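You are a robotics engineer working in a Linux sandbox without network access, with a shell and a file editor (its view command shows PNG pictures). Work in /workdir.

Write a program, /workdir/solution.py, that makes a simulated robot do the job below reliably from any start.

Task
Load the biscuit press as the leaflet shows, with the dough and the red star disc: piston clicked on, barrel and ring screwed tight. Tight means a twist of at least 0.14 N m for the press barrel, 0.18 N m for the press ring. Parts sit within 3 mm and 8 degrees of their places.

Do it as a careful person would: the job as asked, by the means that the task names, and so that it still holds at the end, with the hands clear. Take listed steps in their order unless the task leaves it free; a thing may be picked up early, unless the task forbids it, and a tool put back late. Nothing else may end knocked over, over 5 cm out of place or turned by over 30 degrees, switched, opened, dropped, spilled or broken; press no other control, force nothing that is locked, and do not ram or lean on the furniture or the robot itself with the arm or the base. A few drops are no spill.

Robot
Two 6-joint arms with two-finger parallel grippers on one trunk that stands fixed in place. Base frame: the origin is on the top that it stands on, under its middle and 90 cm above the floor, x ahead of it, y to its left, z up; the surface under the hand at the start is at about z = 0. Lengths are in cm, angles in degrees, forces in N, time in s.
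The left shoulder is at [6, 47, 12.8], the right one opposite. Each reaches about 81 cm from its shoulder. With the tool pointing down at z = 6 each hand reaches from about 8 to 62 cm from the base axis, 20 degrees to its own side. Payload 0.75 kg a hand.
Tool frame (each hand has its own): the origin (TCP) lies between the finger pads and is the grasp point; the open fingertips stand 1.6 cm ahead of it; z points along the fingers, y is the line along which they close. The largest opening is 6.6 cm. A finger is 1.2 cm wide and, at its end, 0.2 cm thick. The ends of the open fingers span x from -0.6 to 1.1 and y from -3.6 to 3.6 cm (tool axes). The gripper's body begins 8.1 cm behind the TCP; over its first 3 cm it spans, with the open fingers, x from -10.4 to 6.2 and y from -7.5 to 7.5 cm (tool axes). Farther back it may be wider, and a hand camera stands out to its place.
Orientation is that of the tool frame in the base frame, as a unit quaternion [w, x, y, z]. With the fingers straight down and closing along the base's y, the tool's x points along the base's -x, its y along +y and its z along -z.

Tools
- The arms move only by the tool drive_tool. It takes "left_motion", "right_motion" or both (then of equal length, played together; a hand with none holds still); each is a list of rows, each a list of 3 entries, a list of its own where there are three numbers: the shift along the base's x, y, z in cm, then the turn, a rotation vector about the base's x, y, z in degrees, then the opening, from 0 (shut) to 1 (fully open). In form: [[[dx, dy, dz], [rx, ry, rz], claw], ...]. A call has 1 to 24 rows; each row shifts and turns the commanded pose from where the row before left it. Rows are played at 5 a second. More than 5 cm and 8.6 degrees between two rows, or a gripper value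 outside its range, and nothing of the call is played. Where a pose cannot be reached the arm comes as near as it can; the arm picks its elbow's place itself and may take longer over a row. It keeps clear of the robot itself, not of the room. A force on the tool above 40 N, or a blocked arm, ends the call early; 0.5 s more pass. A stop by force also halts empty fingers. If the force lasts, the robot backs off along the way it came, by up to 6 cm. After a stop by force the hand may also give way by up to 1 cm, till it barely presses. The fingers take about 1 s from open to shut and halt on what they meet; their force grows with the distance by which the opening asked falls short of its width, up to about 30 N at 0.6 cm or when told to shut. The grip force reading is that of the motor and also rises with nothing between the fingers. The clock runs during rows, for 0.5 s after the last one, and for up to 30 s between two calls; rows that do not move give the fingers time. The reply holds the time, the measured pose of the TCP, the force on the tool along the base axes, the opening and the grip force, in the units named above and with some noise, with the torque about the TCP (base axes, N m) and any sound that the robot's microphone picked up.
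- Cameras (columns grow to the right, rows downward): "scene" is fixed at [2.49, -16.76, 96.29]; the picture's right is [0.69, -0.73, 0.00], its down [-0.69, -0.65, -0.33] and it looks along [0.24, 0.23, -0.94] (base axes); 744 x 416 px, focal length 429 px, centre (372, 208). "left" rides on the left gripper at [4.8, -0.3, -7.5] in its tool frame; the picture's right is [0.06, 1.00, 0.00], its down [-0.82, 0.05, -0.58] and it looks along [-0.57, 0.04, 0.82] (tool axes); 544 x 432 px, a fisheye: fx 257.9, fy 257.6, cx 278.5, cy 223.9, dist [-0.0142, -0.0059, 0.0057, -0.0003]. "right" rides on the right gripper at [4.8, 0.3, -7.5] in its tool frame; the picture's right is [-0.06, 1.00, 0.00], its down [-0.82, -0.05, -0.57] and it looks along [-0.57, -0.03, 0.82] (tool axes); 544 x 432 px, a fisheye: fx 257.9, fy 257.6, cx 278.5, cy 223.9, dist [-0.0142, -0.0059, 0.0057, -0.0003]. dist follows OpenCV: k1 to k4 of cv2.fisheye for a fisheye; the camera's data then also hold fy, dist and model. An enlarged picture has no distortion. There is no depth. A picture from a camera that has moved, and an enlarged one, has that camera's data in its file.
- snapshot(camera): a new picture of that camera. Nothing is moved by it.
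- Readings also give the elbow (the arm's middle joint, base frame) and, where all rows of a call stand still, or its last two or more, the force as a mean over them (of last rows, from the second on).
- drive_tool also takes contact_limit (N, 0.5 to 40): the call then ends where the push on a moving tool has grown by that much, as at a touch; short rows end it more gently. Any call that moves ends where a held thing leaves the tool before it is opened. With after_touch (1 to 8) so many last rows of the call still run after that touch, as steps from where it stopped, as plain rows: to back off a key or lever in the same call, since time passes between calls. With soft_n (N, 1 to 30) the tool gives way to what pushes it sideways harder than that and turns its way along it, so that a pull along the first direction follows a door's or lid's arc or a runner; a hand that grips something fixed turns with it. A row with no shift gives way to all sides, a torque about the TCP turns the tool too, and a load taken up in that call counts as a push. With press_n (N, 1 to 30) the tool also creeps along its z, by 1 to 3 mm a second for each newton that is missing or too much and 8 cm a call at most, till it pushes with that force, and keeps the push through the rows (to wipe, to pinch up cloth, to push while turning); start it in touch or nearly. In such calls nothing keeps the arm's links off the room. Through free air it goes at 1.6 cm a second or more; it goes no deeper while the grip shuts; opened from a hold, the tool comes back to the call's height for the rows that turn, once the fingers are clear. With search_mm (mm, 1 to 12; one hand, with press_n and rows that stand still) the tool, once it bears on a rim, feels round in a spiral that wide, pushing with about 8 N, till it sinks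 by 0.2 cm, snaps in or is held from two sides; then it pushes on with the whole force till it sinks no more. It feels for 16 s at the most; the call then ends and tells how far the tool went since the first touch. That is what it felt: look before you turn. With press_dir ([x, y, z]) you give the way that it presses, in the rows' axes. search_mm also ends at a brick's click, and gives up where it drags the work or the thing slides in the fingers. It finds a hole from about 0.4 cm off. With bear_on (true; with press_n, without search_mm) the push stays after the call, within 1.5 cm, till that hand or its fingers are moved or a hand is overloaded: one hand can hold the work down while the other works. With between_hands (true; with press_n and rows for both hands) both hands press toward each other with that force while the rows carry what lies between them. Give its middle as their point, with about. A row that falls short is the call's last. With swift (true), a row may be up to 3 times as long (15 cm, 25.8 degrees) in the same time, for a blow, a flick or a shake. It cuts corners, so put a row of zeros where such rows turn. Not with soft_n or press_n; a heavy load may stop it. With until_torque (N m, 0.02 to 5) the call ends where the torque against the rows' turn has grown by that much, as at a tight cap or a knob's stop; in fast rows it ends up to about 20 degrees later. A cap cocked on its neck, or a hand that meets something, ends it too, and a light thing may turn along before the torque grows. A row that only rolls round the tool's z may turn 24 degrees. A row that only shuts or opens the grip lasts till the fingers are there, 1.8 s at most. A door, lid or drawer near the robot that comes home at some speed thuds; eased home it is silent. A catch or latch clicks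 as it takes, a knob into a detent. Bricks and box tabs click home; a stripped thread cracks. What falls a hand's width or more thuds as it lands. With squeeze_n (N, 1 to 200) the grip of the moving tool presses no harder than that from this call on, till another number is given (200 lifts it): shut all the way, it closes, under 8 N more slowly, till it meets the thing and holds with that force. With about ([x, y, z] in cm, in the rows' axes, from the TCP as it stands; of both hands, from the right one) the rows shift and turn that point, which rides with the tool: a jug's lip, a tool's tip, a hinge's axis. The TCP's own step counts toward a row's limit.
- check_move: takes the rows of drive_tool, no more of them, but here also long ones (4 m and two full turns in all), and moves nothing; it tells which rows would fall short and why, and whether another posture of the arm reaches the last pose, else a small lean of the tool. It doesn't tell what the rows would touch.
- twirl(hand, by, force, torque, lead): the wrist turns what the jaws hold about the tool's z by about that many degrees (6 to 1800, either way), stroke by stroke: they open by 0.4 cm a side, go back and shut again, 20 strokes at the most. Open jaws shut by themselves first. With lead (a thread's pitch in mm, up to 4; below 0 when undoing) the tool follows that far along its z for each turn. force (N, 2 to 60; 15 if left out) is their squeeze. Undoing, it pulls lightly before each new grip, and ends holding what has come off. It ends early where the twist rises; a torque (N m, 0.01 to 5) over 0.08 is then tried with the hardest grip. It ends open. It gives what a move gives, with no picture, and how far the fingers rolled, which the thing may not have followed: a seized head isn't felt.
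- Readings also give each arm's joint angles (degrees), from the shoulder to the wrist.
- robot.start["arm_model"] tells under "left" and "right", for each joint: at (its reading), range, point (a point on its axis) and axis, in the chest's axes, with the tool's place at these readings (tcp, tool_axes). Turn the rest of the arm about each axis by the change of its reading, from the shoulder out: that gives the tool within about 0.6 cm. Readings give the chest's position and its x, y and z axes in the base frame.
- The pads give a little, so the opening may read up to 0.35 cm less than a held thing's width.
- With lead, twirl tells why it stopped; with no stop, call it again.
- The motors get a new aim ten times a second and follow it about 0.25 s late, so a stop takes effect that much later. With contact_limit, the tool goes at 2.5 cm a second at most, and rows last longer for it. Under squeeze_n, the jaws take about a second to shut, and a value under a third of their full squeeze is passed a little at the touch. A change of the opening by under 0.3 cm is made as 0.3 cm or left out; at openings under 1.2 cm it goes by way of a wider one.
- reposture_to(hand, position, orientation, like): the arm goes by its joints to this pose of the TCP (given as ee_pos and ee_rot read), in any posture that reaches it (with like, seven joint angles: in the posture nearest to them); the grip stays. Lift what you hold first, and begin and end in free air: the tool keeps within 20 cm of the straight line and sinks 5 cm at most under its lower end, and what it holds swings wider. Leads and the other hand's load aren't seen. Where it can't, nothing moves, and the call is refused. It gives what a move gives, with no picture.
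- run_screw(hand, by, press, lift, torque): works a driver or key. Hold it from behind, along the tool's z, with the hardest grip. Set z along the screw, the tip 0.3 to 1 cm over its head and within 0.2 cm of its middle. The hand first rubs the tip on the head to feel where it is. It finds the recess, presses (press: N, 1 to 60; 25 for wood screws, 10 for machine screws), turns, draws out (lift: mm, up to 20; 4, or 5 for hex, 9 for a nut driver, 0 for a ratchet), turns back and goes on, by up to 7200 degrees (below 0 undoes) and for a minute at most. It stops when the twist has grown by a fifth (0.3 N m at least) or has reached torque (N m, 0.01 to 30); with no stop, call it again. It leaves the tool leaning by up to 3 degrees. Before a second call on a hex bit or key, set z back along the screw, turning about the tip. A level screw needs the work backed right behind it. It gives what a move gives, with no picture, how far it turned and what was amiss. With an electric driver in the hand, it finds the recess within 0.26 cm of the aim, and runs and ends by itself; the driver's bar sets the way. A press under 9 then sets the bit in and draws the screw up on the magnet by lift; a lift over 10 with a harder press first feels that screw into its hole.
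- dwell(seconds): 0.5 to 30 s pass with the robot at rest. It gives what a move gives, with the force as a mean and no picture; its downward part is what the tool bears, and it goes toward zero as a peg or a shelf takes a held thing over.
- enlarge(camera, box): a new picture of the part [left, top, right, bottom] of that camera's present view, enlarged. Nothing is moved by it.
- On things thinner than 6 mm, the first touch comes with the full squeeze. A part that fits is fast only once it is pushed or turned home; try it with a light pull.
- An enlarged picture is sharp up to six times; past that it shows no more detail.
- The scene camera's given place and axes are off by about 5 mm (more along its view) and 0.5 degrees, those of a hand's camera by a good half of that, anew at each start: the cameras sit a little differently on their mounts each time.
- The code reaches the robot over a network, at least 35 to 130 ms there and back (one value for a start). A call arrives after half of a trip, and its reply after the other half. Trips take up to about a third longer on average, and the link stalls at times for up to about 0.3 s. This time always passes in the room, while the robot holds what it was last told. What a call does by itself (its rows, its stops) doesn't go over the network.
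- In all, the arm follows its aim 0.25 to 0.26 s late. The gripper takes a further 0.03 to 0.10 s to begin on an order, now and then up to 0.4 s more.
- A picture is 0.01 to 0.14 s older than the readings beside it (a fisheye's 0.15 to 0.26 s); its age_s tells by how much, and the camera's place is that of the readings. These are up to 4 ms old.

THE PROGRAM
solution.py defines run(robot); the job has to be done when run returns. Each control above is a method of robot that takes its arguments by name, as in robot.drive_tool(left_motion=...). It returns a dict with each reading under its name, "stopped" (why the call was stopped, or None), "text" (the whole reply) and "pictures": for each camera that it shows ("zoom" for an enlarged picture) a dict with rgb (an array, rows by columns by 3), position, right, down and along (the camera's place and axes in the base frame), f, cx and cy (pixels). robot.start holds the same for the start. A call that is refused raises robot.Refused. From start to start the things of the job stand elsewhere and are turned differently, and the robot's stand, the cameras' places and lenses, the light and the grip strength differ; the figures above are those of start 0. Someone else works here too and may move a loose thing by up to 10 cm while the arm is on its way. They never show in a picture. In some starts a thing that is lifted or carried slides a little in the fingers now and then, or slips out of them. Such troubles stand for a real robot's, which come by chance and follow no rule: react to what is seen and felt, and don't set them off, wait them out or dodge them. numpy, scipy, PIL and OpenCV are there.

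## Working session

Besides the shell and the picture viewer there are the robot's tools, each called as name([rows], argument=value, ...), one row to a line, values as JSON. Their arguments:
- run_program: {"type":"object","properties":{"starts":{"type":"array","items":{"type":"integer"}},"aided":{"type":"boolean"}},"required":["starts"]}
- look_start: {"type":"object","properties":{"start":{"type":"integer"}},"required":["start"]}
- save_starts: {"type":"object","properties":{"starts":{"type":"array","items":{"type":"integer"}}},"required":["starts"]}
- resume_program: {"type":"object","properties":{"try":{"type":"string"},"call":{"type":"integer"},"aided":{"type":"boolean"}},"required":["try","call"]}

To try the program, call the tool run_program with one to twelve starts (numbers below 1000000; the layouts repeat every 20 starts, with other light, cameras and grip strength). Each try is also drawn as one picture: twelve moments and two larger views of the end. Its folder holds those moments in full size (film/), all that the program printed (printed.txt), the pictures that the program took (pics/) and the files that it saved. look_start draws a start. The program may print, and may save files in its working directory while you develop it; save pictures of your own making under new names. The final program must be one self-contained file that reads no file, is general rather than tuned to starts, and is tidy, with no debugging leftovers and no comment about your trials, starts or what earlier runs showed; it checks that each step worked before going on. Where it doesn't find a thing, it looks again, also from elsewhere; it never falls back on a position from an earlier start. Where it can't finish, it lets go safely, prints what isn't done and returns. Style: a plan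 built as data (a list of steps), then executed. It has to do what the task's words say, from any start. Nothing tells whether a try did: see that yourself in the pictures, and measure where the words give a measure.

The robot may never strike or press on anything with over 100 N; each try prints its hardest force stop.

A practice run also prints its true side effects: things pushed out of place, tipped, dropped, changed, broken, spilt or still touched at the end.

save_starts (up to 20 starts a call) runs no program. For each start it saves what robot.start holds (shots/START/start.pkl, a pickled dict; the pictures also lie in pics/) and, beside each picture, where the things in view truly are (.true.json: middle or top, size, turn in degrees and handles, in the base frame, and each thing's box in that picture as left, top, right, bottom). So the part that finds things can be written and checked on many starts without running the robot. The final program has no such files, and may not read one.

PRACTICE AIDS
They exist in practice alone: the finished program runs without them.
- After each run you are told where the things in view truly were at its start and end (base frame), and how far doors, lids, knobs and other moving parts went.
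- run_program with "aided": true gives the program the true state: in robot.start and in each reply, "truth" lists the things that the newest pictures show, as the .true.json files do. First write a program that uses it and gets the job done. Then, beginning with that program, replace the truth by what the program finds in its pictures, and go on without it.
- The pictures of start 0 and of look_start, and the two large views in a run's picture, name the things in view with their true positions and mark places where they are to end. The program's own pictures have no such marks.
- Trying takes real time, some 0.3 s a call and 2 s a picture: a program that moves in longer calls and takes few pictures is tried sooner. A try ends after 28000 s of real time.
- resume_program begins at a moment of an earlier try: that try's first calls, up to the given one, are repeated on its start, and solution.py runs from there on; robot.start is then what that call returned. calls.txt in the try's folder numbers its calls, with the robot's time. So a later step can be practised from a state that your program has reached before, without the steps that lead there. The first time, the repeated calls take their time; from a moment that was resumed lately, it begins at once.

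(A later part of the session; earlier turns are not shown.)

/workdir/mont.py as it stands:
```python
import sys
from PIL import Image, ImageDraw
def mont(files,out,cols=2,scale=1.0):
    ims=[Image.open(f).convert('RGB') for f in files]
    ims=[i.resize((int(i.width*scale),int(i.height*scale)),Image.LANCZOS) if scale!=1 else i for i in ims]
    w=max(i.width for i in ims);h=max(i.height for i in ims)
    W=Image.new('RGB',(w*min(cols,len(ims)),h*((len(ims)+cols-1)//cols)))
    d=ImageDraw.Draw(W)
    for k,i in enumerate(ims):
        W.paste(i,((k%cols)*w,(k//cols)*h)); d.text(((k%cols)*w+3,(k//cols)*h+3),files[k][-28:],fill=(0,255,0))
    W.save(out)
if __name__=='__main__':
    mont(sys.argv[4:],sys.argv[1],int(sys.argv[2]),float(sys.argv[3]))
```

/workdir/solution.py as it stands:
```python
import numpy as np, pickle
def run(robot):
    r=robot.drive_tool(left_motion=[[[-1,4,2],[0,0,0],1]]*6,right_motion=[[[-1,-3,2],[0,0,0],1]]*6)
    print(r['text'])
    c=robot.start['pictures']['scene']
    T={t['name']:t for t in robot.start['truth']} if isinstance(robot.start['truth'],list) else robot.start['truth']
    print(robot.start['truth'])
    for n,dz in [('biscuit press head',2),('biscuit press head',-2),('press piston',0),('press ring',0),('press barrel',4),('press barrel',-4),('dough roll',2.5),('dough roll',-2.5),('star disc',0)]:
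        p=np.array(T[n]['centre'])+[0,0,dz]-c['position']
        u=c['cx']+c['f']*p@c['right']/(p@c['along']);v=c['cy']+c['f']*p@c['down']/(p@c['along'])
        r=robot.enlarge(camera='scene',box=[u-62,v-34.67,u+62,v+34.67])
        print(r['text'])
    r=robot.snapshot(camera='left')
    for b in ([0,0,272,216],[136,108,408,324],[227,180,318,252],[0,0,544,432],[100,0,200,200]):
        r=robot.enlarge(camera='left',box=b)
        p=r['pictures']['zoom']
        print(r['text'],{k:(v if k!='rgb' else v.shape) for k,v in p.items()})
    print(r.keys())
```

```bash
cd /workdir; ls runs/004_start15/pics | grep png; python3 mont.py pics/m.png 2 1 runs/004_start15/pics/00[2-9]*zoom.png runs/004_start15/pics/010_zoom.png runs/003_start15/pics/000_scene.png;  python3 mont.py pics/m2.png 3 0.8 runs/004_start15/pics/01[1-9]*.png
```

```text
000_left.png
000_right.png
000_scene.png
002_zoom.png
003_zoom.png
004_zoom.png
005_zoom.png
006_zoom.png
007_zoom.png
008_zoom.png
009_zoom.png
010_zoom.png
011_left.png
012_zoom.png
013_zoom.png
014_zoom.png
015_zoom.png
016_zoom.png
```

View /workdir/pics/m.png

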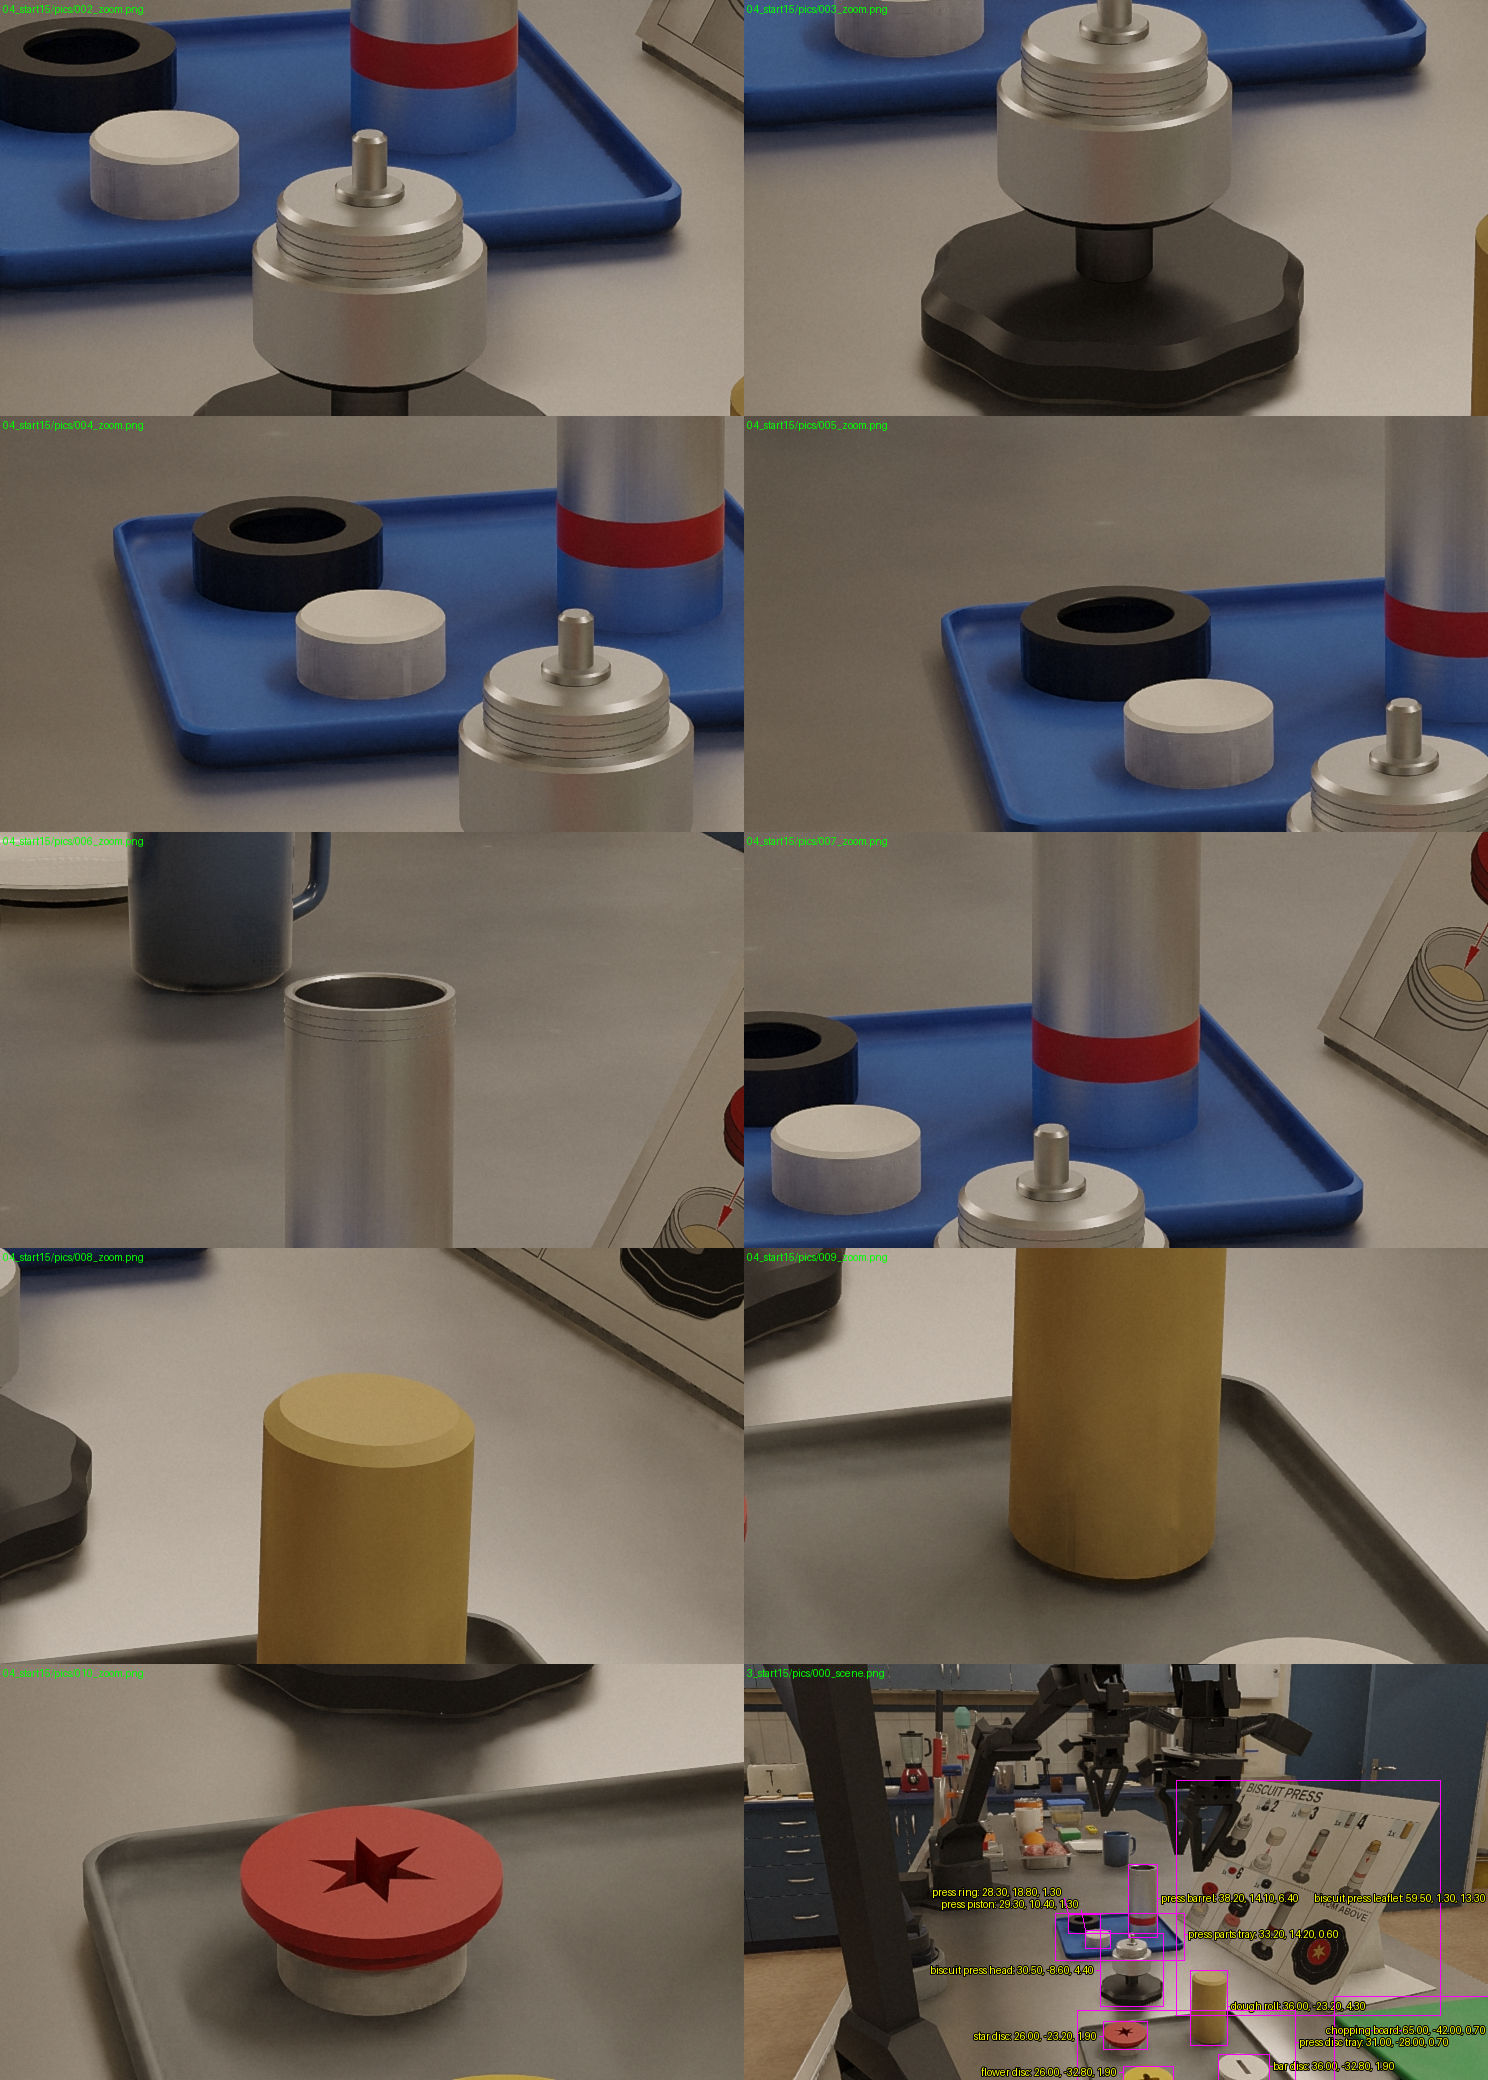

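View /workdir/pics/m2.png

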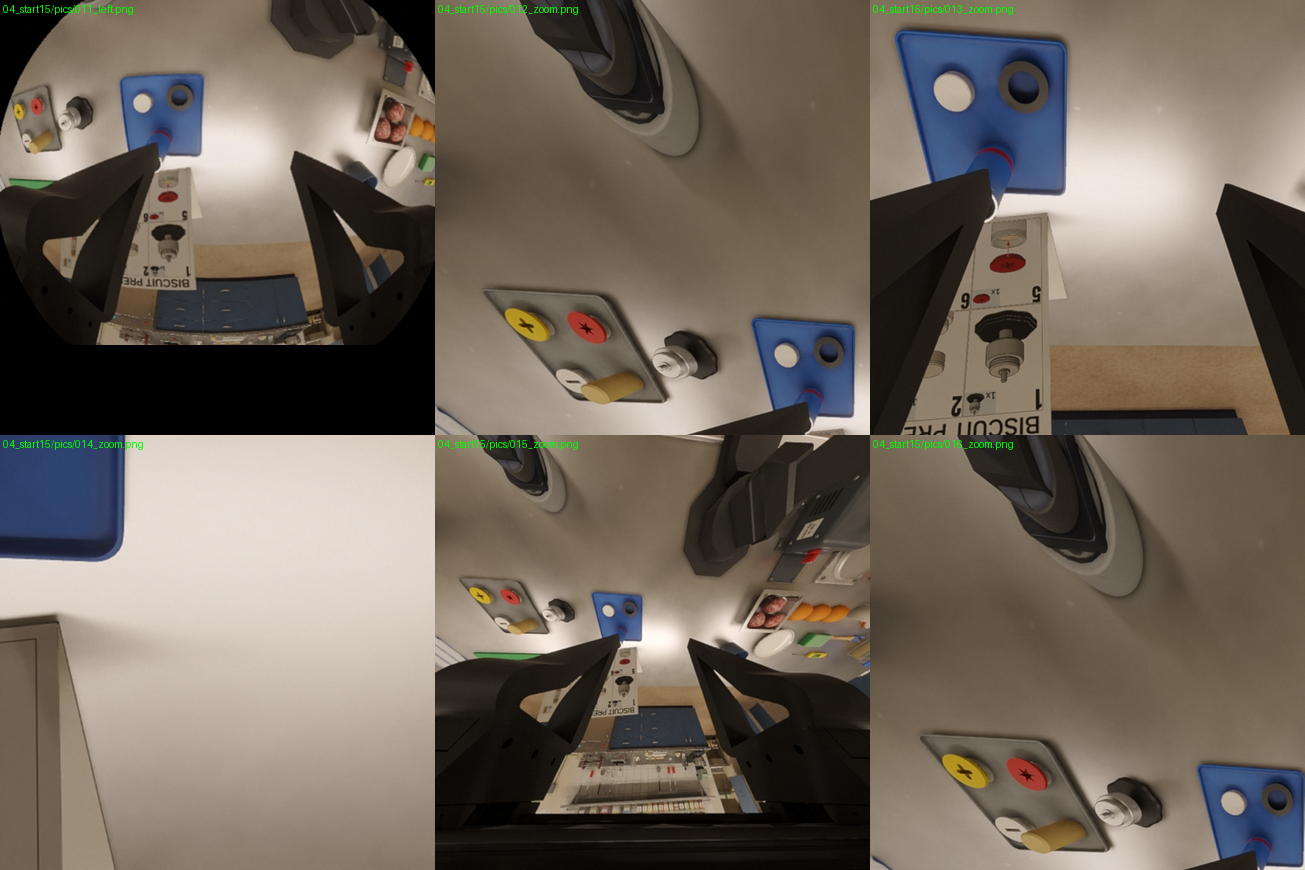

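```bash
cd /workdir; mkdir -p dev
cat > dev/util.py <<'E'
import json, numpy as np, cv2
from PIL import Image
def load(png):
    d=json.load(open(png[:-4]+'.json'))
    for k in ('position','right','down','along'): d[k]=np.array(d[k],float)
    d['rgb']=np.array(Image.open(png).convert('RGB'))
    return d
E
cat > dev/prof.py <<'E'
import sys; sys.path.insert(0,'dev')
from util import *
# rectify each zoom on the plane through the part's axis and draw a grid, to read the profile
def side(png,c,z0,z1,w,out,s=110):
    p=load(png); C=p['position']; c=np.array([c[0],c[1],0.])
    d=c-C; d[2]=0; d/=np.linalg.norm(d); e=np.array([d[1],-d[0],0])
    xs=np.arange(-w*s,w*s)/s; zs=z1-np.arange(int((z1-z0)*s))/s
    P=c+xs[None,:,None]*e+zs[:,None,None]*np.array([0,0,1.])-C
    u=p['cx']+p['f']*(P@p['right'])/(P@p['along']); v=p['cy']+p['f']*(P@p['down'])/(P@p['along'])
    im=cv2.remap(p['rgb'],u.astype('f4'),v.astype('f4'),cv2.INTER_CUBIC)
    im=np.clip(255*(im/200.)**0.7,0,255).astype('u1')
    for z in np.arange(np.ceil(z0*2)/2,z1,0.5):
        y=int((z1-z)*s); cv2.line(im,(0,y),(25,y),(0,255,0),1); cv2.putText(im,'%.1f'%z,(26,y+4),0,0.4,(0,255,0))
    for x in np.arange(-int(w),w,0.5):
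        y=int((x+w)*s); cv2.line(im,(y,0),(y,15),(0,255,0),1); cv2.putText(im,'%.1f'%x,(y-10,28),0,0.4,(0,255,0))
    Image.fromarray(im).save(out)
    print(out,'elev',np.degrees(np.arctan2(C[2]-(z0+z1)/2,np.linalg.norm((c-C)[:2]))))
R='runs/004_start15/pics/'
side(R+'002_zoom.png',(30.5,-8.6),2,9.5,3.4,'pics/a1.png')
side(R+'010_zoom.png',(26,-23.2),-0.5,4.5,3.4,'pics/a2.png')
E
python3 dev/prof.py; python3 mont.py pics/m.png 2 1 pics/a1.png pics/a2.png
```

```text
pics/a1.png elev 21.412806400017462
pics/a2.png elev 29.185329847839185
```

View /workdir/pics/m.png

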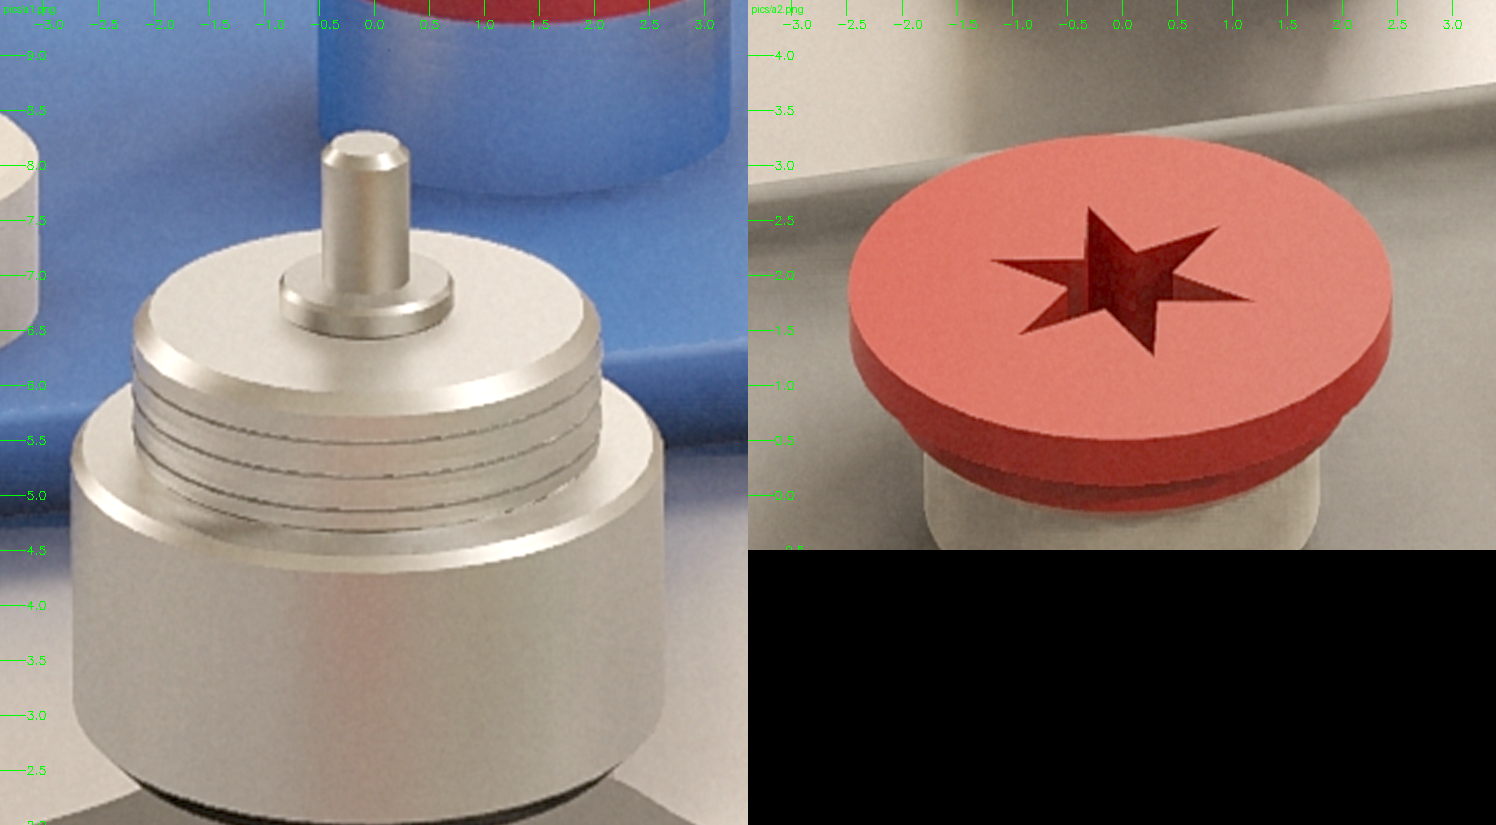

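```bash
cd /workdir; cat > dev/basic.py <<'E'
import numpy as np, pickle
from scipy.spatial.transform import Rotation as Rot
np.set_printoptions(precision=2,suppress=True,linewidth=200)
DOWN=np.diag([-1.,1,-1])
def rz(a): return Rot.from_euler('z',a,degrees=True).as_matrix()
def rv(v): return Rot.from_rotvec(v,degrees=True).as_matrix()
def vr(R): return Rot.from_matrix(R).as_rotvec(degrees=True)
class B:
    def __init__(s,robot):
        s.robot=robot; s.r=robot.start; s.grip={'left':1,'right':1}; s.log=[]
    def pos(s,h): return np.array(s.r[h+'_ee_pos'])
    def R(s,h): return Rot.from_quat(s.r[h+'_ee_rot'],scalar_first=True).as_matrix()
    def rel(s,h,d,w=(0,0,0),step=2.5,rest=2,**k):
        d=np.array(d,float);w=np.array(w,float)
        n=int(max(1,np.ceil(np.linalg.norm(d)/step),np.ceil(np.linalg.norm(w)/7)))
        rows=[[list(d/n),list(w/n),s.grip[h]]]*n+[[[0,0,0],[0,0,0],s.grip[h]]]*rest
        while rows:
            s.r=s.robot.drive_tool(**{h+'_motion':rows[:24]},**k); rows=rows[24:]
            if s.r['stopped']: print('STOP',s.r['stopped']); break
    def go(s,h,p,R,**k): s.rel(h,np.array(p)-s.pos(h),vr(R@s.R(h).T),**k)
    def show(s,h,t=''): print(t,'t',s.r['time'],s.pos(h),vr(s.R(h)@DOWN.T),'F',s.r[h+'_ft_force'],'T',s.r[h+'_torque'],'w',s.r[h+'_grip_width'],s.r[h+'_grip_force'],s.r[h+'_joint angles'])
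    def pic(s,cam,box=None,tag=''):
        r=s.robot.snapshot(camera=cam) if box is None else s.robot.enlarge(camera=cam,box=box)
        p=r['pictures'][cam if box is None else 'zoom']
        s.log.append(dict(tag=tag,cam=cam,pic=p,read={k:v for k,v in s.r.items() if k not in('pictures','text')},truth=r.get('truth')))
        return p
    def save(s): pickle.dump(s.log,open('log.pkl','wb'))
E
cat dev/basic.py > solution.py; cat >> solution.py <<'E'
def run(robot):
    b=B(robot); h='left'
    b.go(h,[26,20,22],DOWN); b.show(h,'go'); print(b.r['text'])
    for ax in range(3):
        for sg in [1]*6+[-1]*8:
            d=np.zeros(3); d[ax]=0.1*sg
            b.rel(h,d); b.show(h,f'{ax} {sg}')
    for i in range(3):
        b.r=robot.dwell(seconds=1); b.show(h,'dwell')
    for p,yaw,tl in [([26,20,20],0,0),([26,20,16],0,0),([26,20,16],30,0),([26,20,16],60,0),([26,20,16],90,0),([26,20,16],-30,0),([26,20,16],-60,0),([26,20,16],0,0),([23,18,12],0,0),([23,18,8],0,0),([20,18,8],0,0),([23,18,8],0,0),([23,21,8],0,0),([23,18,8],0,0),([23,18,16],0,0),([23,8,16],0,0),([23,2,16],0,0),([23,8,16],0,0),([26,20,16],0,0)]:
        b.go(h,p,rz(yaw)@DOWN); b.show(h,f'{p} {yaw}'); b.pic(h)
    b.save()
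E
```

```text
(no output)
```

run_program(starts=[0], aided=true)

```text
start 0: the program ran to its end; ended at 90 s after 84 calls; force stops 0; side effects: none; picture: runs/005_start0/film.png
truly, at the start (base frame, cm): biscuit press head middle [22.4, -5.9, 4.4], turned -99.0 degrees; dough roll middle [32.5, -17.3, 4.3], turned -34.0 degrees; star disc middle [26.0, -18.2, 1.9], turned -90.0 degrees; press piston middle [24.5, 14.5, 1.3], turned 100.0 degrees; press barrel middle [36.1, 19.9, 6.4], turned -89.0 degrees; press ring middle [27.5, 23.1, 1.3], turned -107.0 degrees; flower disc middle [26.0, -27.8, 1.9], turned -90.0 degrees; press disc tray middle [31.0, -23.0, 0.7], turned -90.0 degrees; press parts tray middle [31.1, 19.8, 0.6], turned -89.0 degrees; bar disc middle [36.0, -27.8, 1.9], turned -90.0 degrees; biscuit press leaflet middle [59.2, 11.5, 13.3], turned -88.0 degrees
truly, at the end (base frame, cm): biscuit press head middle [22.4, -5.9, 4.4], turned -99.0 degrees; dough roll middle [32.5, -17.3, 4.3], turned -34.0 degrees; star disc middle [26.0, -18.2, 1.9], turned -90.0 degrees; press piston middle [24.5, 14.5, 1.3], turned 100.0 degrees; press barrel middle [36.1, 19.9, 6.4], turned -89.0 degrees; press ring middle [27.5, 23.1, 1.3], turned -107.0 degrees; press parts tray middle [31.1, 19.8, 0.6], turned -89.0 degrees; flower disc middle [26.0, -27.8, 1.9], turned -90.0 degrees; press disc tray middle [31.0, -23.0, 0.7], turned -90.0 degrees; bar disc middle [36.0, -27.8, 1.9], turned -90.0 degrees; biscuit press leaflet middle [59.2, 11.5, 13.3], turned -88.0 degrees
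3, 83.0]
[26, 20, 16] 60 t 61.4 [26.08 20.02 16.03] [ 0.36 -0.24 60.  ] F [-5.3, 7.1, -4.6] T [-0.27, -0.08, 0.0] w 6.6 0.1 [53.5, -2.6, 0.0, 106.1, -0.3, 76.8, 113.6]
[26, 20, 16] 90 t 63.4 [26.07 19.97 16.02] [ 0.25 -0.89 89.84] F [3.1, -1.3, 3.1] T [0.16, 0.29, 0.01] w 6.6 0.0 [53.9, -2.5, 0.0, 106.1, -0.8, 76.7, 143.9]
[26, 20, 16] -30 t 68.0 [25.88 19.97 16.02] [  0.12   1.62 -29.91] F [-6.1, 6.5, -3.3] T [-0.15, -0.27, 0.0] w 6.6 0.0 [53.1, -2.1, 0.0, 105.6, 0.9, 77.9, 23.0]
[26, 20, 16] -60 t 70.0 [26.21 19.75 16.  ] [ -0.36   0.48 -59.59] F [3.7, -6.2, 1.8] T [0.15, 0.27, 0.06] w 6.6 0.0 [53.1, -2.0, 0.0, 105.6, 0.5, 76.9, -6.6]
[26, 20, 16] 0 t 72.7 [25.98 20.01 15.79] [ 1.15 -0.11 -0.34] F [4.2, -5.4, -0.7] T [-0.03, 0.14, -0.01] w 6.6 0.1 [53.9, -2.2, 0.0, 106.1, -0.8, 77.0, 53.7]
[23, 18, 12] 0 t 74.3 [23.16 18.22 12.75] [-0.34 -0.92 -0.34] F [1.9, -2.0, 4.3] T [0.34, 0.06, -0.03] w 6.6 0.1 [59.5, -1.7, 0.0, 111.7, -0.6, 69.3, 59.5]
[23, 18, 8] 0 t 75.7 [22.96 17.82  8.07] [-0.23  0.    0.46] F [0.9, -1.2, 5.5] T [0.27, 0.03, -0.06] w 6.6 0.1 [59.7, 2.8, 0.0, 116.0, 0.2, 61.1, 60.0]
[20, 18, 8] 0 t 77.1 [19.98 18.26  7.36] [ 1.03  0.57 -0.11] F [5.0, -9.9, -0.9] T [0.22, 0.22, -0.01] w 6.6 0.0 [64.0, 1.3, 0.0, 119.5, 0.2, 60.5, 63.7]
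[23, 18, 8] 0 t 78.5 [22.71 18.1   8.09] [-0.46 -0.11  0.34] F [-4.9, 8.4, -1.5] T [-0.24, -0.14, 0.0] w 6.6 0.1 [59.9, 2.0, 0.0, 116.9, 0.2, 60.7, 60.0]
[23, 21, 8] 0 t 79.9 [23.09 20.69  7.68] [ 0.46  0.34 -0.34] F [6.2, -9.9, -1.4] T [0.21, 0.2, 0.04] w 6.6 0.0 [56.9, -0.5, 0.0, 120.9, 0.2, 60.1, 56.3]
[23, 18, 8] 0 t 81.3 [23.04 18.39  8.04] [-0.46 -0.23  0.23] F [-3.5, 7.4, -1.4] T [-0.29, -0.05, 0.03] w 6.6 0.0 [59.2, 1.8, 0.0, 117.3, 0.1, 60.4, 59.2]
[23, 18, 16] 0 t 83.1 [22.98 17.9  15.52] [ 0.69  0.46 -0.34] F [0.7, -1.0, -7.0] T [-0.19, -0.21, -0.02] w 6.6 0.0 [59.7, -1.9, 0.0, 106.4, 0.2, 76.4, 59.3]
[23, 8, 16] 0 t 84.9 [23.1   7.98 16.63] [-0.69 -0.46  0.  ] F [-3.5, 11.6, -4.5] T [-0.26, -0.18, -0.08] w 6.6 0.0 [66.4, 13.1, 0.0, 84.7, -0.1, 81.4, 66.4]
[23, 2, 16] 0 t 86.5 [22.94  1.96 15.89] [0.11 0.   0.11] F [-5.7, 14.4, -4.2] T [-0.2, -0.2, 0.0] w 6.6 0.1 [69.4, 25.3, 0.0, 67.6, 0.0, 87.2, 69.4]
[23, 8, 16] 0 t 88.1 [23.18  7.62 15.26] [0.92 0.46 0.34] F [5.8, -14.7, 2.3] T [0.31, 0.02, -0.01] w 6.6 0.1 [66.4, 15.4, 0.0, 84.0, 0.0, 81.6, 66.7]
[26, 20, 16] 0 t 90.3 [25.94 20.08 16.76] [-0.69 -0.11 -0.11] F [7.1, -9.4, 1.8] T [0.31, 0.11, -0.01] w 6.6 0.0 [53.3, -3.7, 0.0, 106.1, 0.4, 77.1, 53.1]
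```

```bash
cd /workdir; d=$(ls -d runs/* | tail -1); ls $d; cut -c1-190 $d/printed.txt
```

```text
calls.txt
film
film.png
log.pkl
pics
printed.txt
solution.py
go t 2.2 [26.06 19.92 22.29] [0.46 0.23 0.  ] F [6.9, -9.3, 4.3] T [0.19, 0.27, 0.05] w 6.6 0.1 [53.5, -4.0, 0.0, 95.7, -0.1, 88.7, 53.4]
time: 2.2
left_ee_pos: [26.06, 19.92, 22.29]
left_ee_rot: [-0.002, 0.0, 1.0, 0.004]
left_ft_force: [6.9, -9.3, 4.3]
left_mean force: [6.3, -8.94, 4.52]
left_torque: [0.19, 0.27, 0.05]
left_grip_width: 6.6
left_grip_force: 0.1
left_joint angles: [53.5, -4.0, 0.0, 95.7, -0.1, 88.7, 53.4]
left_elbow: [8.3, 43.89, 43.12]
right_ee_pos: [29.83, -18.91, 25.99]
right_ee_rot: [-0.004, -0.002, 1.0, -0.004]
right_ft_force: [-0.1, -0.8, -0.6]
right_mean force: [-0.51, -0.53, -1.38]
right_torque: [0.02, 0.04, -0.02]
right_grip_width: 6.6
right_grip_force: 0.1
right_joint angles: [49.7, 2.5, 0.0, 80.9, 0.1, 97.3, 49.3]
right_elbow: [10.71, -41.5, 42.49]
left joints allow a turn about the tool's z of: [220.0, -120.0]
chest position: [0.01, 0.01, 12.8]
chest axes: [[1.0, 0.0, 0.0], [0.0, 1.0, 0.0], [0.0, 0.0, 1.0]]
0 1 t 3.3 [26.13 19.95 22.27] [ 0.34  0.11 -0.11] F [5.9, -8.3, 3.8] T [0.18, 0.24, 0.03] w 6.6 0.0 [53.4, -4.0, 0.0, 95.8, -0.1, 88.6, 53.3]
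0 1 t 4.5 [26.18 20.   22.27] [ 0.34  0.11 -0.11] F [4.5, -7.1, 4.3] T [0.16, 0.29, 0.05] w 6.6 0.2 [53.3, -4.0, 0.0, 95.8, -0.1, 88.6, 53.2]
0 1 t 5.6 [26.24 20.05 22.26] [ 0.34  0.11 -0.11] F [2.5, -4.8, 1.0] T [0.13, 0.22, 0.03] w 6.6 0.1 [53.2, -4.1, 0.0, 95.8, -0.1, 88.6, 53.0]
0 1 t 6.7 [26.25 20.05 22.27] [ 0.34  0.11 -0.11] F [-1.2, -0.1, -1.3] T [0.11, 0.17, 0.0] w 6.6 0.0 [53.2, -4.1, 0.0, 95.8, -0.1, 88.6, 53.0]
0 1 t 7.9 [26.31 20.09 22.28] [ 0.23  0.11 -0.11] F [-1.1, 0.5, -1.6] T [0.08, 0.17, 0.03] w 6.6 0.1 [53.0, -4.1, 0.0, 95.8, -0.1, 88.6, 52.9]
0 1 t 9.0 [26.42 20.14 22.3 ] [ 0.23  0.   -0.11] F [-1.8, 2.3, -1.6] T [0.16, 0.23, 0.01] w 6.6 0.0 [52.8, -4.1, 0.0, 95.7, -0.1, 88.5, 52.7]
0 -1 t 10.2 [26.43 20.13 22.3 ] [ 0.23  0.   -0.11] F [-1.0, -0.3, -1.1] T [0.16, 0.2, 0.03] w 6.6 0.1 [52.8, -4.1, 0.0, 95.7, -0.1, 88.5, 52.7]
0 -1 t 11.3 [26.43 20.13 22.3 ] [ 0.23  0.   -0.11] F [0.9, -2.1, 1.4] T [0.15, 0.21, 0.01] w 6.6 0.0 [52.8, -4.1, 0.0, 95.7, -0.1, 88.5, 52.7]
0 -1 t 12.4 [26.41 20.12 22.3 ] [ 0.23  0.   -0.23] F [2.2, -0.7, 0.5] T [0.1, 0.2, -0.05] w 6.6 0.0 [52.9, -4.1, 0.0, 95.8, -0.1, 88.5, 52.7]
0 -1 t 13.6 [26.36 20.09 22.27] [ 0.23  0.   -0.23] F [5.6, -6.7, 5.0] T [0.18, 0.24, -0.04] w 6.6 0.0 [53.0, -4.1, 0.0, 95.8, -0.1, 88.4, 52.8]
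0 -1 t 14.7 [26.21 20.04 22.25] [ 0.23  0.   -0.11] F [6.3, -7.3, 2.2] T [0.03, 0.1, 0.01] w 6.6 0.0 [53.2, -4.1, 0.0, 95.9, -0.1, 88.4, 53.0]
0 -1 t 15.9 [26.18 20.03 22.25] [ 0.23  0.   -0.11] F [5.5, -7.9, 3.3] T [0.02, 0.13, 0.0] w 6.6 0.0 [53.3, -4.1, 0.0, 95.9, -0.1, 88.4, 53.1]
0 -1 t 17.0 [26.05 19.94 22.19] [ 0.23  0.   -0.11] F [5.9, -8.1, 3.8] T [0.22, 0.21, -0.02] w 6.6 0.1 [53.5, -4.2, 0.0, 96.0, -0.1, 88.3, 53.4]
0 -1 t 18.2 [25.97 19.97 22.13] [ 0.34  0.11 -0.11] F [7.3, -9.6, 3.7] T [0.07, 0.18, 0.0] w 6.6 0.1 [53.6, -4.2, 0.0, 96.2, -0.1, 88.3, 53.5]
1 1 t 19.3 [25.92 20.05 22.16] [ 0.34  0.   -0.11] F [6.9, -9.6, 2.7] T [0.05, 0.11, -0.01] w 6.6 0.1 [53.6, -4.4, 0.0, 96.4, -0.1, 88.3, 53.5]
1 1 t 20.5 [25.91 20.06 22.15] [ 0.34  0.   -0.11] F [6.6, -9.0, 3.9] T [0.02, 0.11, -0.02] w 6.6 0.0 [53.6, -4.4, 0.0, 96.4, -0.1, 88.3, 53.5]
1 1 t 21.6 [25.79 20.26 22.13] [ 0.46  0.11 -0.11] F [7.9, -11.0, 4.8] T [0.23, 0.21, 0.01] w 6.6 0.1 [53.6, -4.8, 0.0, 96.9, -0.1, 88.3, 53.5]
1 1 t 22.8 [25.82 20.32 22.16] [ 0.34  0.   -0.11] F [5.6, -8.8, 2.7] T [0.01, 0.11, 0.07] w 6.6 0.2 [53.5, -4.9, 0.0, 96.9, -0.1, 88.3, 53.4]
1 1 t 23.9 [25.75 20.37 22.12] [0.34 0.11 0.  ] F [6.5, -9.6, 4.3] T [0.22, 0.22, 0.05] w 6.6 0.1 [53.5, -5.1, 0.0, 97.2, -0.1, 88.2, 53.4]
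1 1 t 25.0 [25.81 20.46 22.16] [ 0.34  0.   -0.11] F [5.9, -8.6, 1.4] T [-0.03, 0.05, 0.01] w 6.6 0.0 [53.4, -5.1, 0.0, 97.2, -0.1, 88.2, 53.3]
1 -1 t 26.2 [25.81 20.47 22.16] [0.34 0.   0.  ] F [4.6, -6.0, 2.7] T [0.15, 0.17, 0.0] w 6.6 0.1 [53.3, -5.2, 0.0, 97.2, -0.1, 88.2, 53.3]
1 -1 t 27.3 [25.81 20.47 22.16] [0.34 0.   0.  ] F [1.1, -2.3, 0.1] T [0.08, 0.14, -0.02] w 6.6 0.0 [53.3, -5.2, 0.0, 97.2, -0.1, 88.2, 53.3]
1 -1 t 28.5 [25.81 20.47 22.17] [ 0.34  0.   -0.11] F [1.5, -0.4, -0.4] T [0.08, 0.14, -0.01] w 6.6 0.0 [53.3, -5.2, 0.0, 97.2, -0.1, 88.2, 53.3]
1 -1 t 29.6 [25.73 20.39 22.18] [ 0.23  0.   -0.11] F [1.2, -1.3, -1.2] T [0.03, 0.16, -0.04] w 6.6 0.1 [53.5, -5.2, 0.0, 97.2, -0.1, 88.2, 53.4]
1 -1 t 30.8 [25.73 20.38 22.2 ] [ 0.23  0.   -0.11] F [-0.1, 3.3, -3.0] T [-0.01, 0.08, -0.01] w 6.6 0.0 [53.5, -5.2, 0.0, 97.2, -0.1, 88.2, 53.4]
1 -1 t 31.9 [25.69 20.3  22.27] [ 0.11 -0.11 -0.11] F [-4.1, 5.7, -5.8] T [-0.06, 0.03, -0.02] w 6.6 0.2 [53.7, -5.2, 0.0, 97.1, -0.1, 88.2, 53.5]
1 -1 t 33.0 [25.7  20.29 22.29] [ 0.11 -0.11 -0.11] F [-3.5, 6.3, -4.5] T [-0.06, 0.0, -0.05] w 6.6 0.1 [53.7, -5.2, 0.0, 97.0, -0.1, 88.2, 53.5]
1 -1 t 34.2 [25.69 20.14 22.34] [ 0.   -0.23 -0.11] F [-5.5, 8.1, -4.6] T [-0.07, 0.03, -0.06] w 6.6 0.1 [53.8, -5.1, 0.0, 96.8, -0.1, 88.2, 53.7]
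2 1 t 35.3 [25.71 20.1  22.39] [-0.11 -0.34 -0.11] F [-3.9, 7.3, -5.2] T [-0.2, -0.06, 0.02] w 6.6 0.0 [53.8, -5.1, 0.0, 96.7, -0.1, 88.2, 53.7]
2 1 t 36.5 [25.76 20.03 22.55] [-0.11 -0.34 -0.11] F [-5.7, 8.2, -6.1] T [-0.26, -0.12, -0.02] w 6.6 0.0 [53.9, -4.9, 0.0, 96.2, -0.1, 88.5, 53.7]
2 1 t 37.6 [25.77 20.02 22.57] [-0.11 -0.34 -0.11] F [-5.0, 7.9, -5.3] T [-0.25, -0.11, -0.03] w 6.6 0.0 [53.9, -4.9, 0.0, 96.2, -0.1, 88.5, 53.7]
2 1 t 38.8 [25.79 20.02 22.71] [-0.11 -0.34 -0.11] F [-4.3, 7.5, -5.8] T [-0.26, -0.17, 0.03] w 6.6 0.1 [53.9, -4.8, 0.0, 95.8, -0.1, 88.8, 53.7]
2 1 t 39.9 [25.83 19.98 22.76] [-0.11 -0.34 -0.11] F [-4.9, 7.2, -5.1] T [-0.27, -0.11, -0.02] w 6.6 0.0 [53.9, -4.7, 0.0, 95.6, -0.2, 88.9, 53.7]
2 1 t 41.0 [25.76 20.01 22.85] [ 0.11 -0.11 -0.11] F [-4.0, 6.3, -5.8] T [-0.22, -0.11, -0.04] w 6.6 0.0 [53.9, -4.7, 0.0, 95.4, -0.2, 89.3, 53.7]
2 -1 t 42.2 [25.76 19.99 22.87] [ 0.11 -0.23 -0.11] F [-5.1, 7.1, -5.4] T [0.0, 0.06, -0.01] w 6.6 0.0 [53.9, -4.7, 0.0, 95.4, -0.2, 89.3, 53.7]
2 -1 t 43.3 [25.8  19.96 22.87] [ 0.   -0.34 -0.11] F [-1.4, 2.1, 0.8] T [0.19, 0.19, -0.02] w 6.6 0.0 [53.9, -4.7, 0.0, 95.4, -0.2, 89.2, 53.7]
2 -1 t 44.5 [25.84 19.91 22.86] [-0.23 -0.34 -0.11] F [2.1, -0.4, 3.7] T [0.28, 0.19, 0.02] w 6.6 0.0 [53.9, -4.7, 0.0, 95.4, -0.2, 89.0, 53.7]
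2 -1 t 45.6 [25.83 19.91 22.85] [-0.23 -0.34 -0.11] F [1.0, -0.5, 2.2] T [0.18, 0.18, 0.0] w 6.6 0.0 [53.9, -4.7, 0.0, 95.4, -0.2, 89.0, 53.7]
2 -1 t 46.8 [25.89 19.86 22.81] [-0.34 -0.46 -0.11] F [1.2, -1.4, 5.2] T [0.19, 0.21, 0.01] w 6.6 0.0 [53.9, -4.7, 0.0, 95.4, -0.2, 88.8, 53.7]
2 -1 t 47.9 [25.83 19.87 22.64] [-0.23 -0.34 -0.11] F [2.4, -2.6, 4.1] T [0.16, 0.15, -0.03] w 6.6 0.0 [54.0, -4.7, 0.0, 95.8, -0.2, 88.5, 53.8]
2 -1 t 49.0 [25.8  19.85 22.56] [-0.23 -0.34 -0.11] F [2.5, -2.6, 4.5] T [0.23, 0.22, -0.01] w 6.6 0.1 [54.0, -4.7, 0.0, 96.0, -0.2, 88.3, 53.8]
2 -1 t 50.2 [25.78 19.83 22.41] [-0.23 -0.34 -0.11] F [3.1, -3.4, 5.0] T [0.21, 0.18, -0.02] w 6.6 0.0 [54.0, -4.7, 0.0, 96.2, -0.2, 88.1, 53.8]
dwell t 51.7 [25.77 19.84 22.39] [-0.23 -0.34 -0.11] F [1.9, -2.1, 4.9] T [0.18, 0.15, 0.01] w 6.6 0.0 [54.0, -4.7, 0.0, 96.3, -0.2, 88.1, 53.8]
dwell t 53.3 [25.76 19.85 22.37] [-0.11 -0.34 -0.11] F [2.0, -2.7, 3.3] T [0.12, 0.16, -0.06] w 6.6 0.0 [54.0, -4.7, 0.0, 96.3, -0.2, 88.1, 53.8]
dwell t 54.8 [25.75 19.87 22.35] [-0.11 -0.34 -0.23] F [1.9, -1.7, 3.4] T [0.17, 0.13, -0.02] w 6.6 0.1 [54.0, -4.7, 0.0, 96.3, -0.2, 88.1, 53.8]
[26, 20, 20] 0 t 56.0 [25.95 20.08 20.29] [-0.46 -0.23  0.34] F [0.1, -1.3, 5.3] T [0.31, 0.09, 0.01] w 6.6 0.0 [53.4, -4.7, 0.0, 100.3, 0.1, 83.9, 53.7]
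[26, 20, 16] 0 t 57.4 [26.   20.09 15.82] [-0.11  0.    0.34] F [0.8, -0.1, 5.3] T [0.23, 0.14, 0.06] w 6.6 0.0 [53.3, -2.9, 0.0, 106.9, 0.1, 76.0, 53.6]
[26, 20, 16] 30 t 59.4 [25.91 20.11 15.7 ] [ 0.46  0.23 29.55] F [-5.3, 7.1, -3.2] T [-0.25, -0.14, -0.02] w 6.6 0.1 [53.4, -2.7, 0.0, 106.9, 0.1, 76.3, 83.0]
[26, 20, 16] 60 t 61.4 [26.08 20.02 16.03] [ 0.36 -0.24 60.  ] F [-5.3, 7.1, -4.6] T [-0.27, -0.08, 0.0] w 6.6 0.1 [53.5, -2.6, 0.0, 106.1, -0.3, 76.8, 113.6]
[26, 20, 16] 90 t 63.4 [26.07 19.97 16.02] [ 0.25 -0.89 89.84] F [3.1, -1.3, 3.1] T [0.16, 0.29, 0.01] w 6.6 0.0 [53.9, -2.5, 0.0, 106.1, -0.8, 76.7, 143.9]
[26, 20, 16] -30 t 68.0 [25.88 19.97 16.02] [  0.12   1.62 -29.91] F [-6.1, 6.5, -3.3] T [-0.15, -0.27, 0.0] w 6.6 0.0 [53.1, -2.1, 0.0, 105.6, 0.9, 77.9, 23.0]
[26, 20, 16] -60 t 70.0 [26.21 19.75 16.  ] [ -0.36   0.48 -59.59] F [3.7, -6.2, 1.8] T [0.15, 0.27, 0.06] w 6.6 0.0 [53.1, -2.0, 0.0, 105.6, 0.5, 76.9, -6.6]
[26, 20, 16] 0 t 72.7 [25.98 20.01 15.79] [ 1.15 -0.11 -0.34] F [4.2, -5.4, -0.7] T [-0.03, 0.14, -0.01] w 6.6 0.1 [53.9, -2.2, 0.0, 106.1, -0.8, 77.0, 53.7]
[23, 18, 12] 0 t 74.3 [23.16 18.22 12.75] [-0.34 -0.92 -0.34] F [1.9, -2.0, 4.3] T [0.34, 0.06, -0.03] w 6.6 0.1 [59.5, -1.7, 0.0, 111.7, -0.6, 69.3, 59.5]
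[23, 18, 8] 0 t 75.7 [22.96 17.82  8.07] [-0.23  0.    0.46] F [0.9, -1.2, 5.5] T [0.27, 0.03, -0.06] w 6.6 0.1 [59.7, 2.8, 0.0, 116.0, 0.2, 61.1, 60.0]
[20, 18, 8] 0 t 77.1 [19.98 18.26  7.36] [ 1.03  0.57 -0.11] F [5.0, -9.9, -0.9] T [0.22, 0.22, -0.01] w 6.6 0.0 [64.0, 1.3, 0.0, 119.5, 0.2, 60.5, 63.7]
[23, 18, 8] 0 t 78.5 [22.71 18.1   8.09] [-0.46 -0.11  0.34] F [-4.9, 8.4, -1.5] T [-0.24, -0.14, 0.0] w 6.6 0.1 [59.9, 2.0, 0.0, 116.9, 0.2, 60.7, 60.0]
[23, 21, 8] 0 t 79.9 [23.09 20.69  7.68] [ 0.46  0.34 -0.34] F [6.2, -9.9, -1.4] T [0.21, 0.2, 0.04] w 6.6 0.0 [56.9, -0.5, 0.0, 120.9, 0.2, 60.1, 56.3]
[23, 18, 8] 0 t 81.3 [23.04 18.39  8.04] [-0.46 -0.23  0.23] F [-3.5, 7.4, -1.4] T [-0.29, -0.05, 0.03] w 6.6 0.0 [59.2, 1.8, 0.0, 117.3, 0.1, 60.4, 59.2]
[23, 18, 16] 0 t 83.1 [22.98 17.9  15.52] [ 0.69  0.46 -0.34] F [0.7, -1.0, -7.0] T [-0.19, -0.21, -0.02] w 6.6 0.0 [59.7, -1.9, 0.0, 106.4, 0.2, 76.4, 59.3]
[23, 8, 16] 0 t 84.9 [23.1   7.98 16.63] [-0.69 -0.46  0.  ] F [-3.5, 11.6, -4.5] T [-0.26, -0.18, -0.08] w 6.6 0.0 [66.4, 13.1, 0.0, 84.7, -0.1, 81.4, 66.4]
[23, 2, 16] 0 t 86.5 [22.94  1.96 15.89] [0.11 0.   0.11] F [-5.7, 14.4, -4.2] T [-0.2, -0.2, 0.0] w 6.6 0.1 [69.4, 25.3, 0.0, 67.6, 0.0, 87.2, 69.4]
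[23, 8, 16] 0 t 88.1 [23.18  7.62 15.26] [0.92 0.46 0.34] F [5.8, -14.7, 2.3] T [0.31, 0.02, -0.01] w 6.6 0.1 [66.4, 15.4, 0.0, 84.0, 0.0, 81.6, 66.7]
[26, 20, 16] 0 t 90.3 [25.94 20.08 16.76] [-0.69 -0.11 -0.11] F [7.1, -9.4, 1.8] T [0.31, 0.11, -0.01] w 6.6 0.0 [53.3, -3.7, 0.0, 106.1, 0.4, 77.1, 53.1]
```

```bash
cd /workdir; f=(runs/005_start0/pics/0[4-9]*_left.png); python3 mont.py pics/m.png 3 1 ${f[1]} ${f[4]} ${f[8]} ${f[9]} ${f[14]} ${f[16]}
```

```text
(no output)
```

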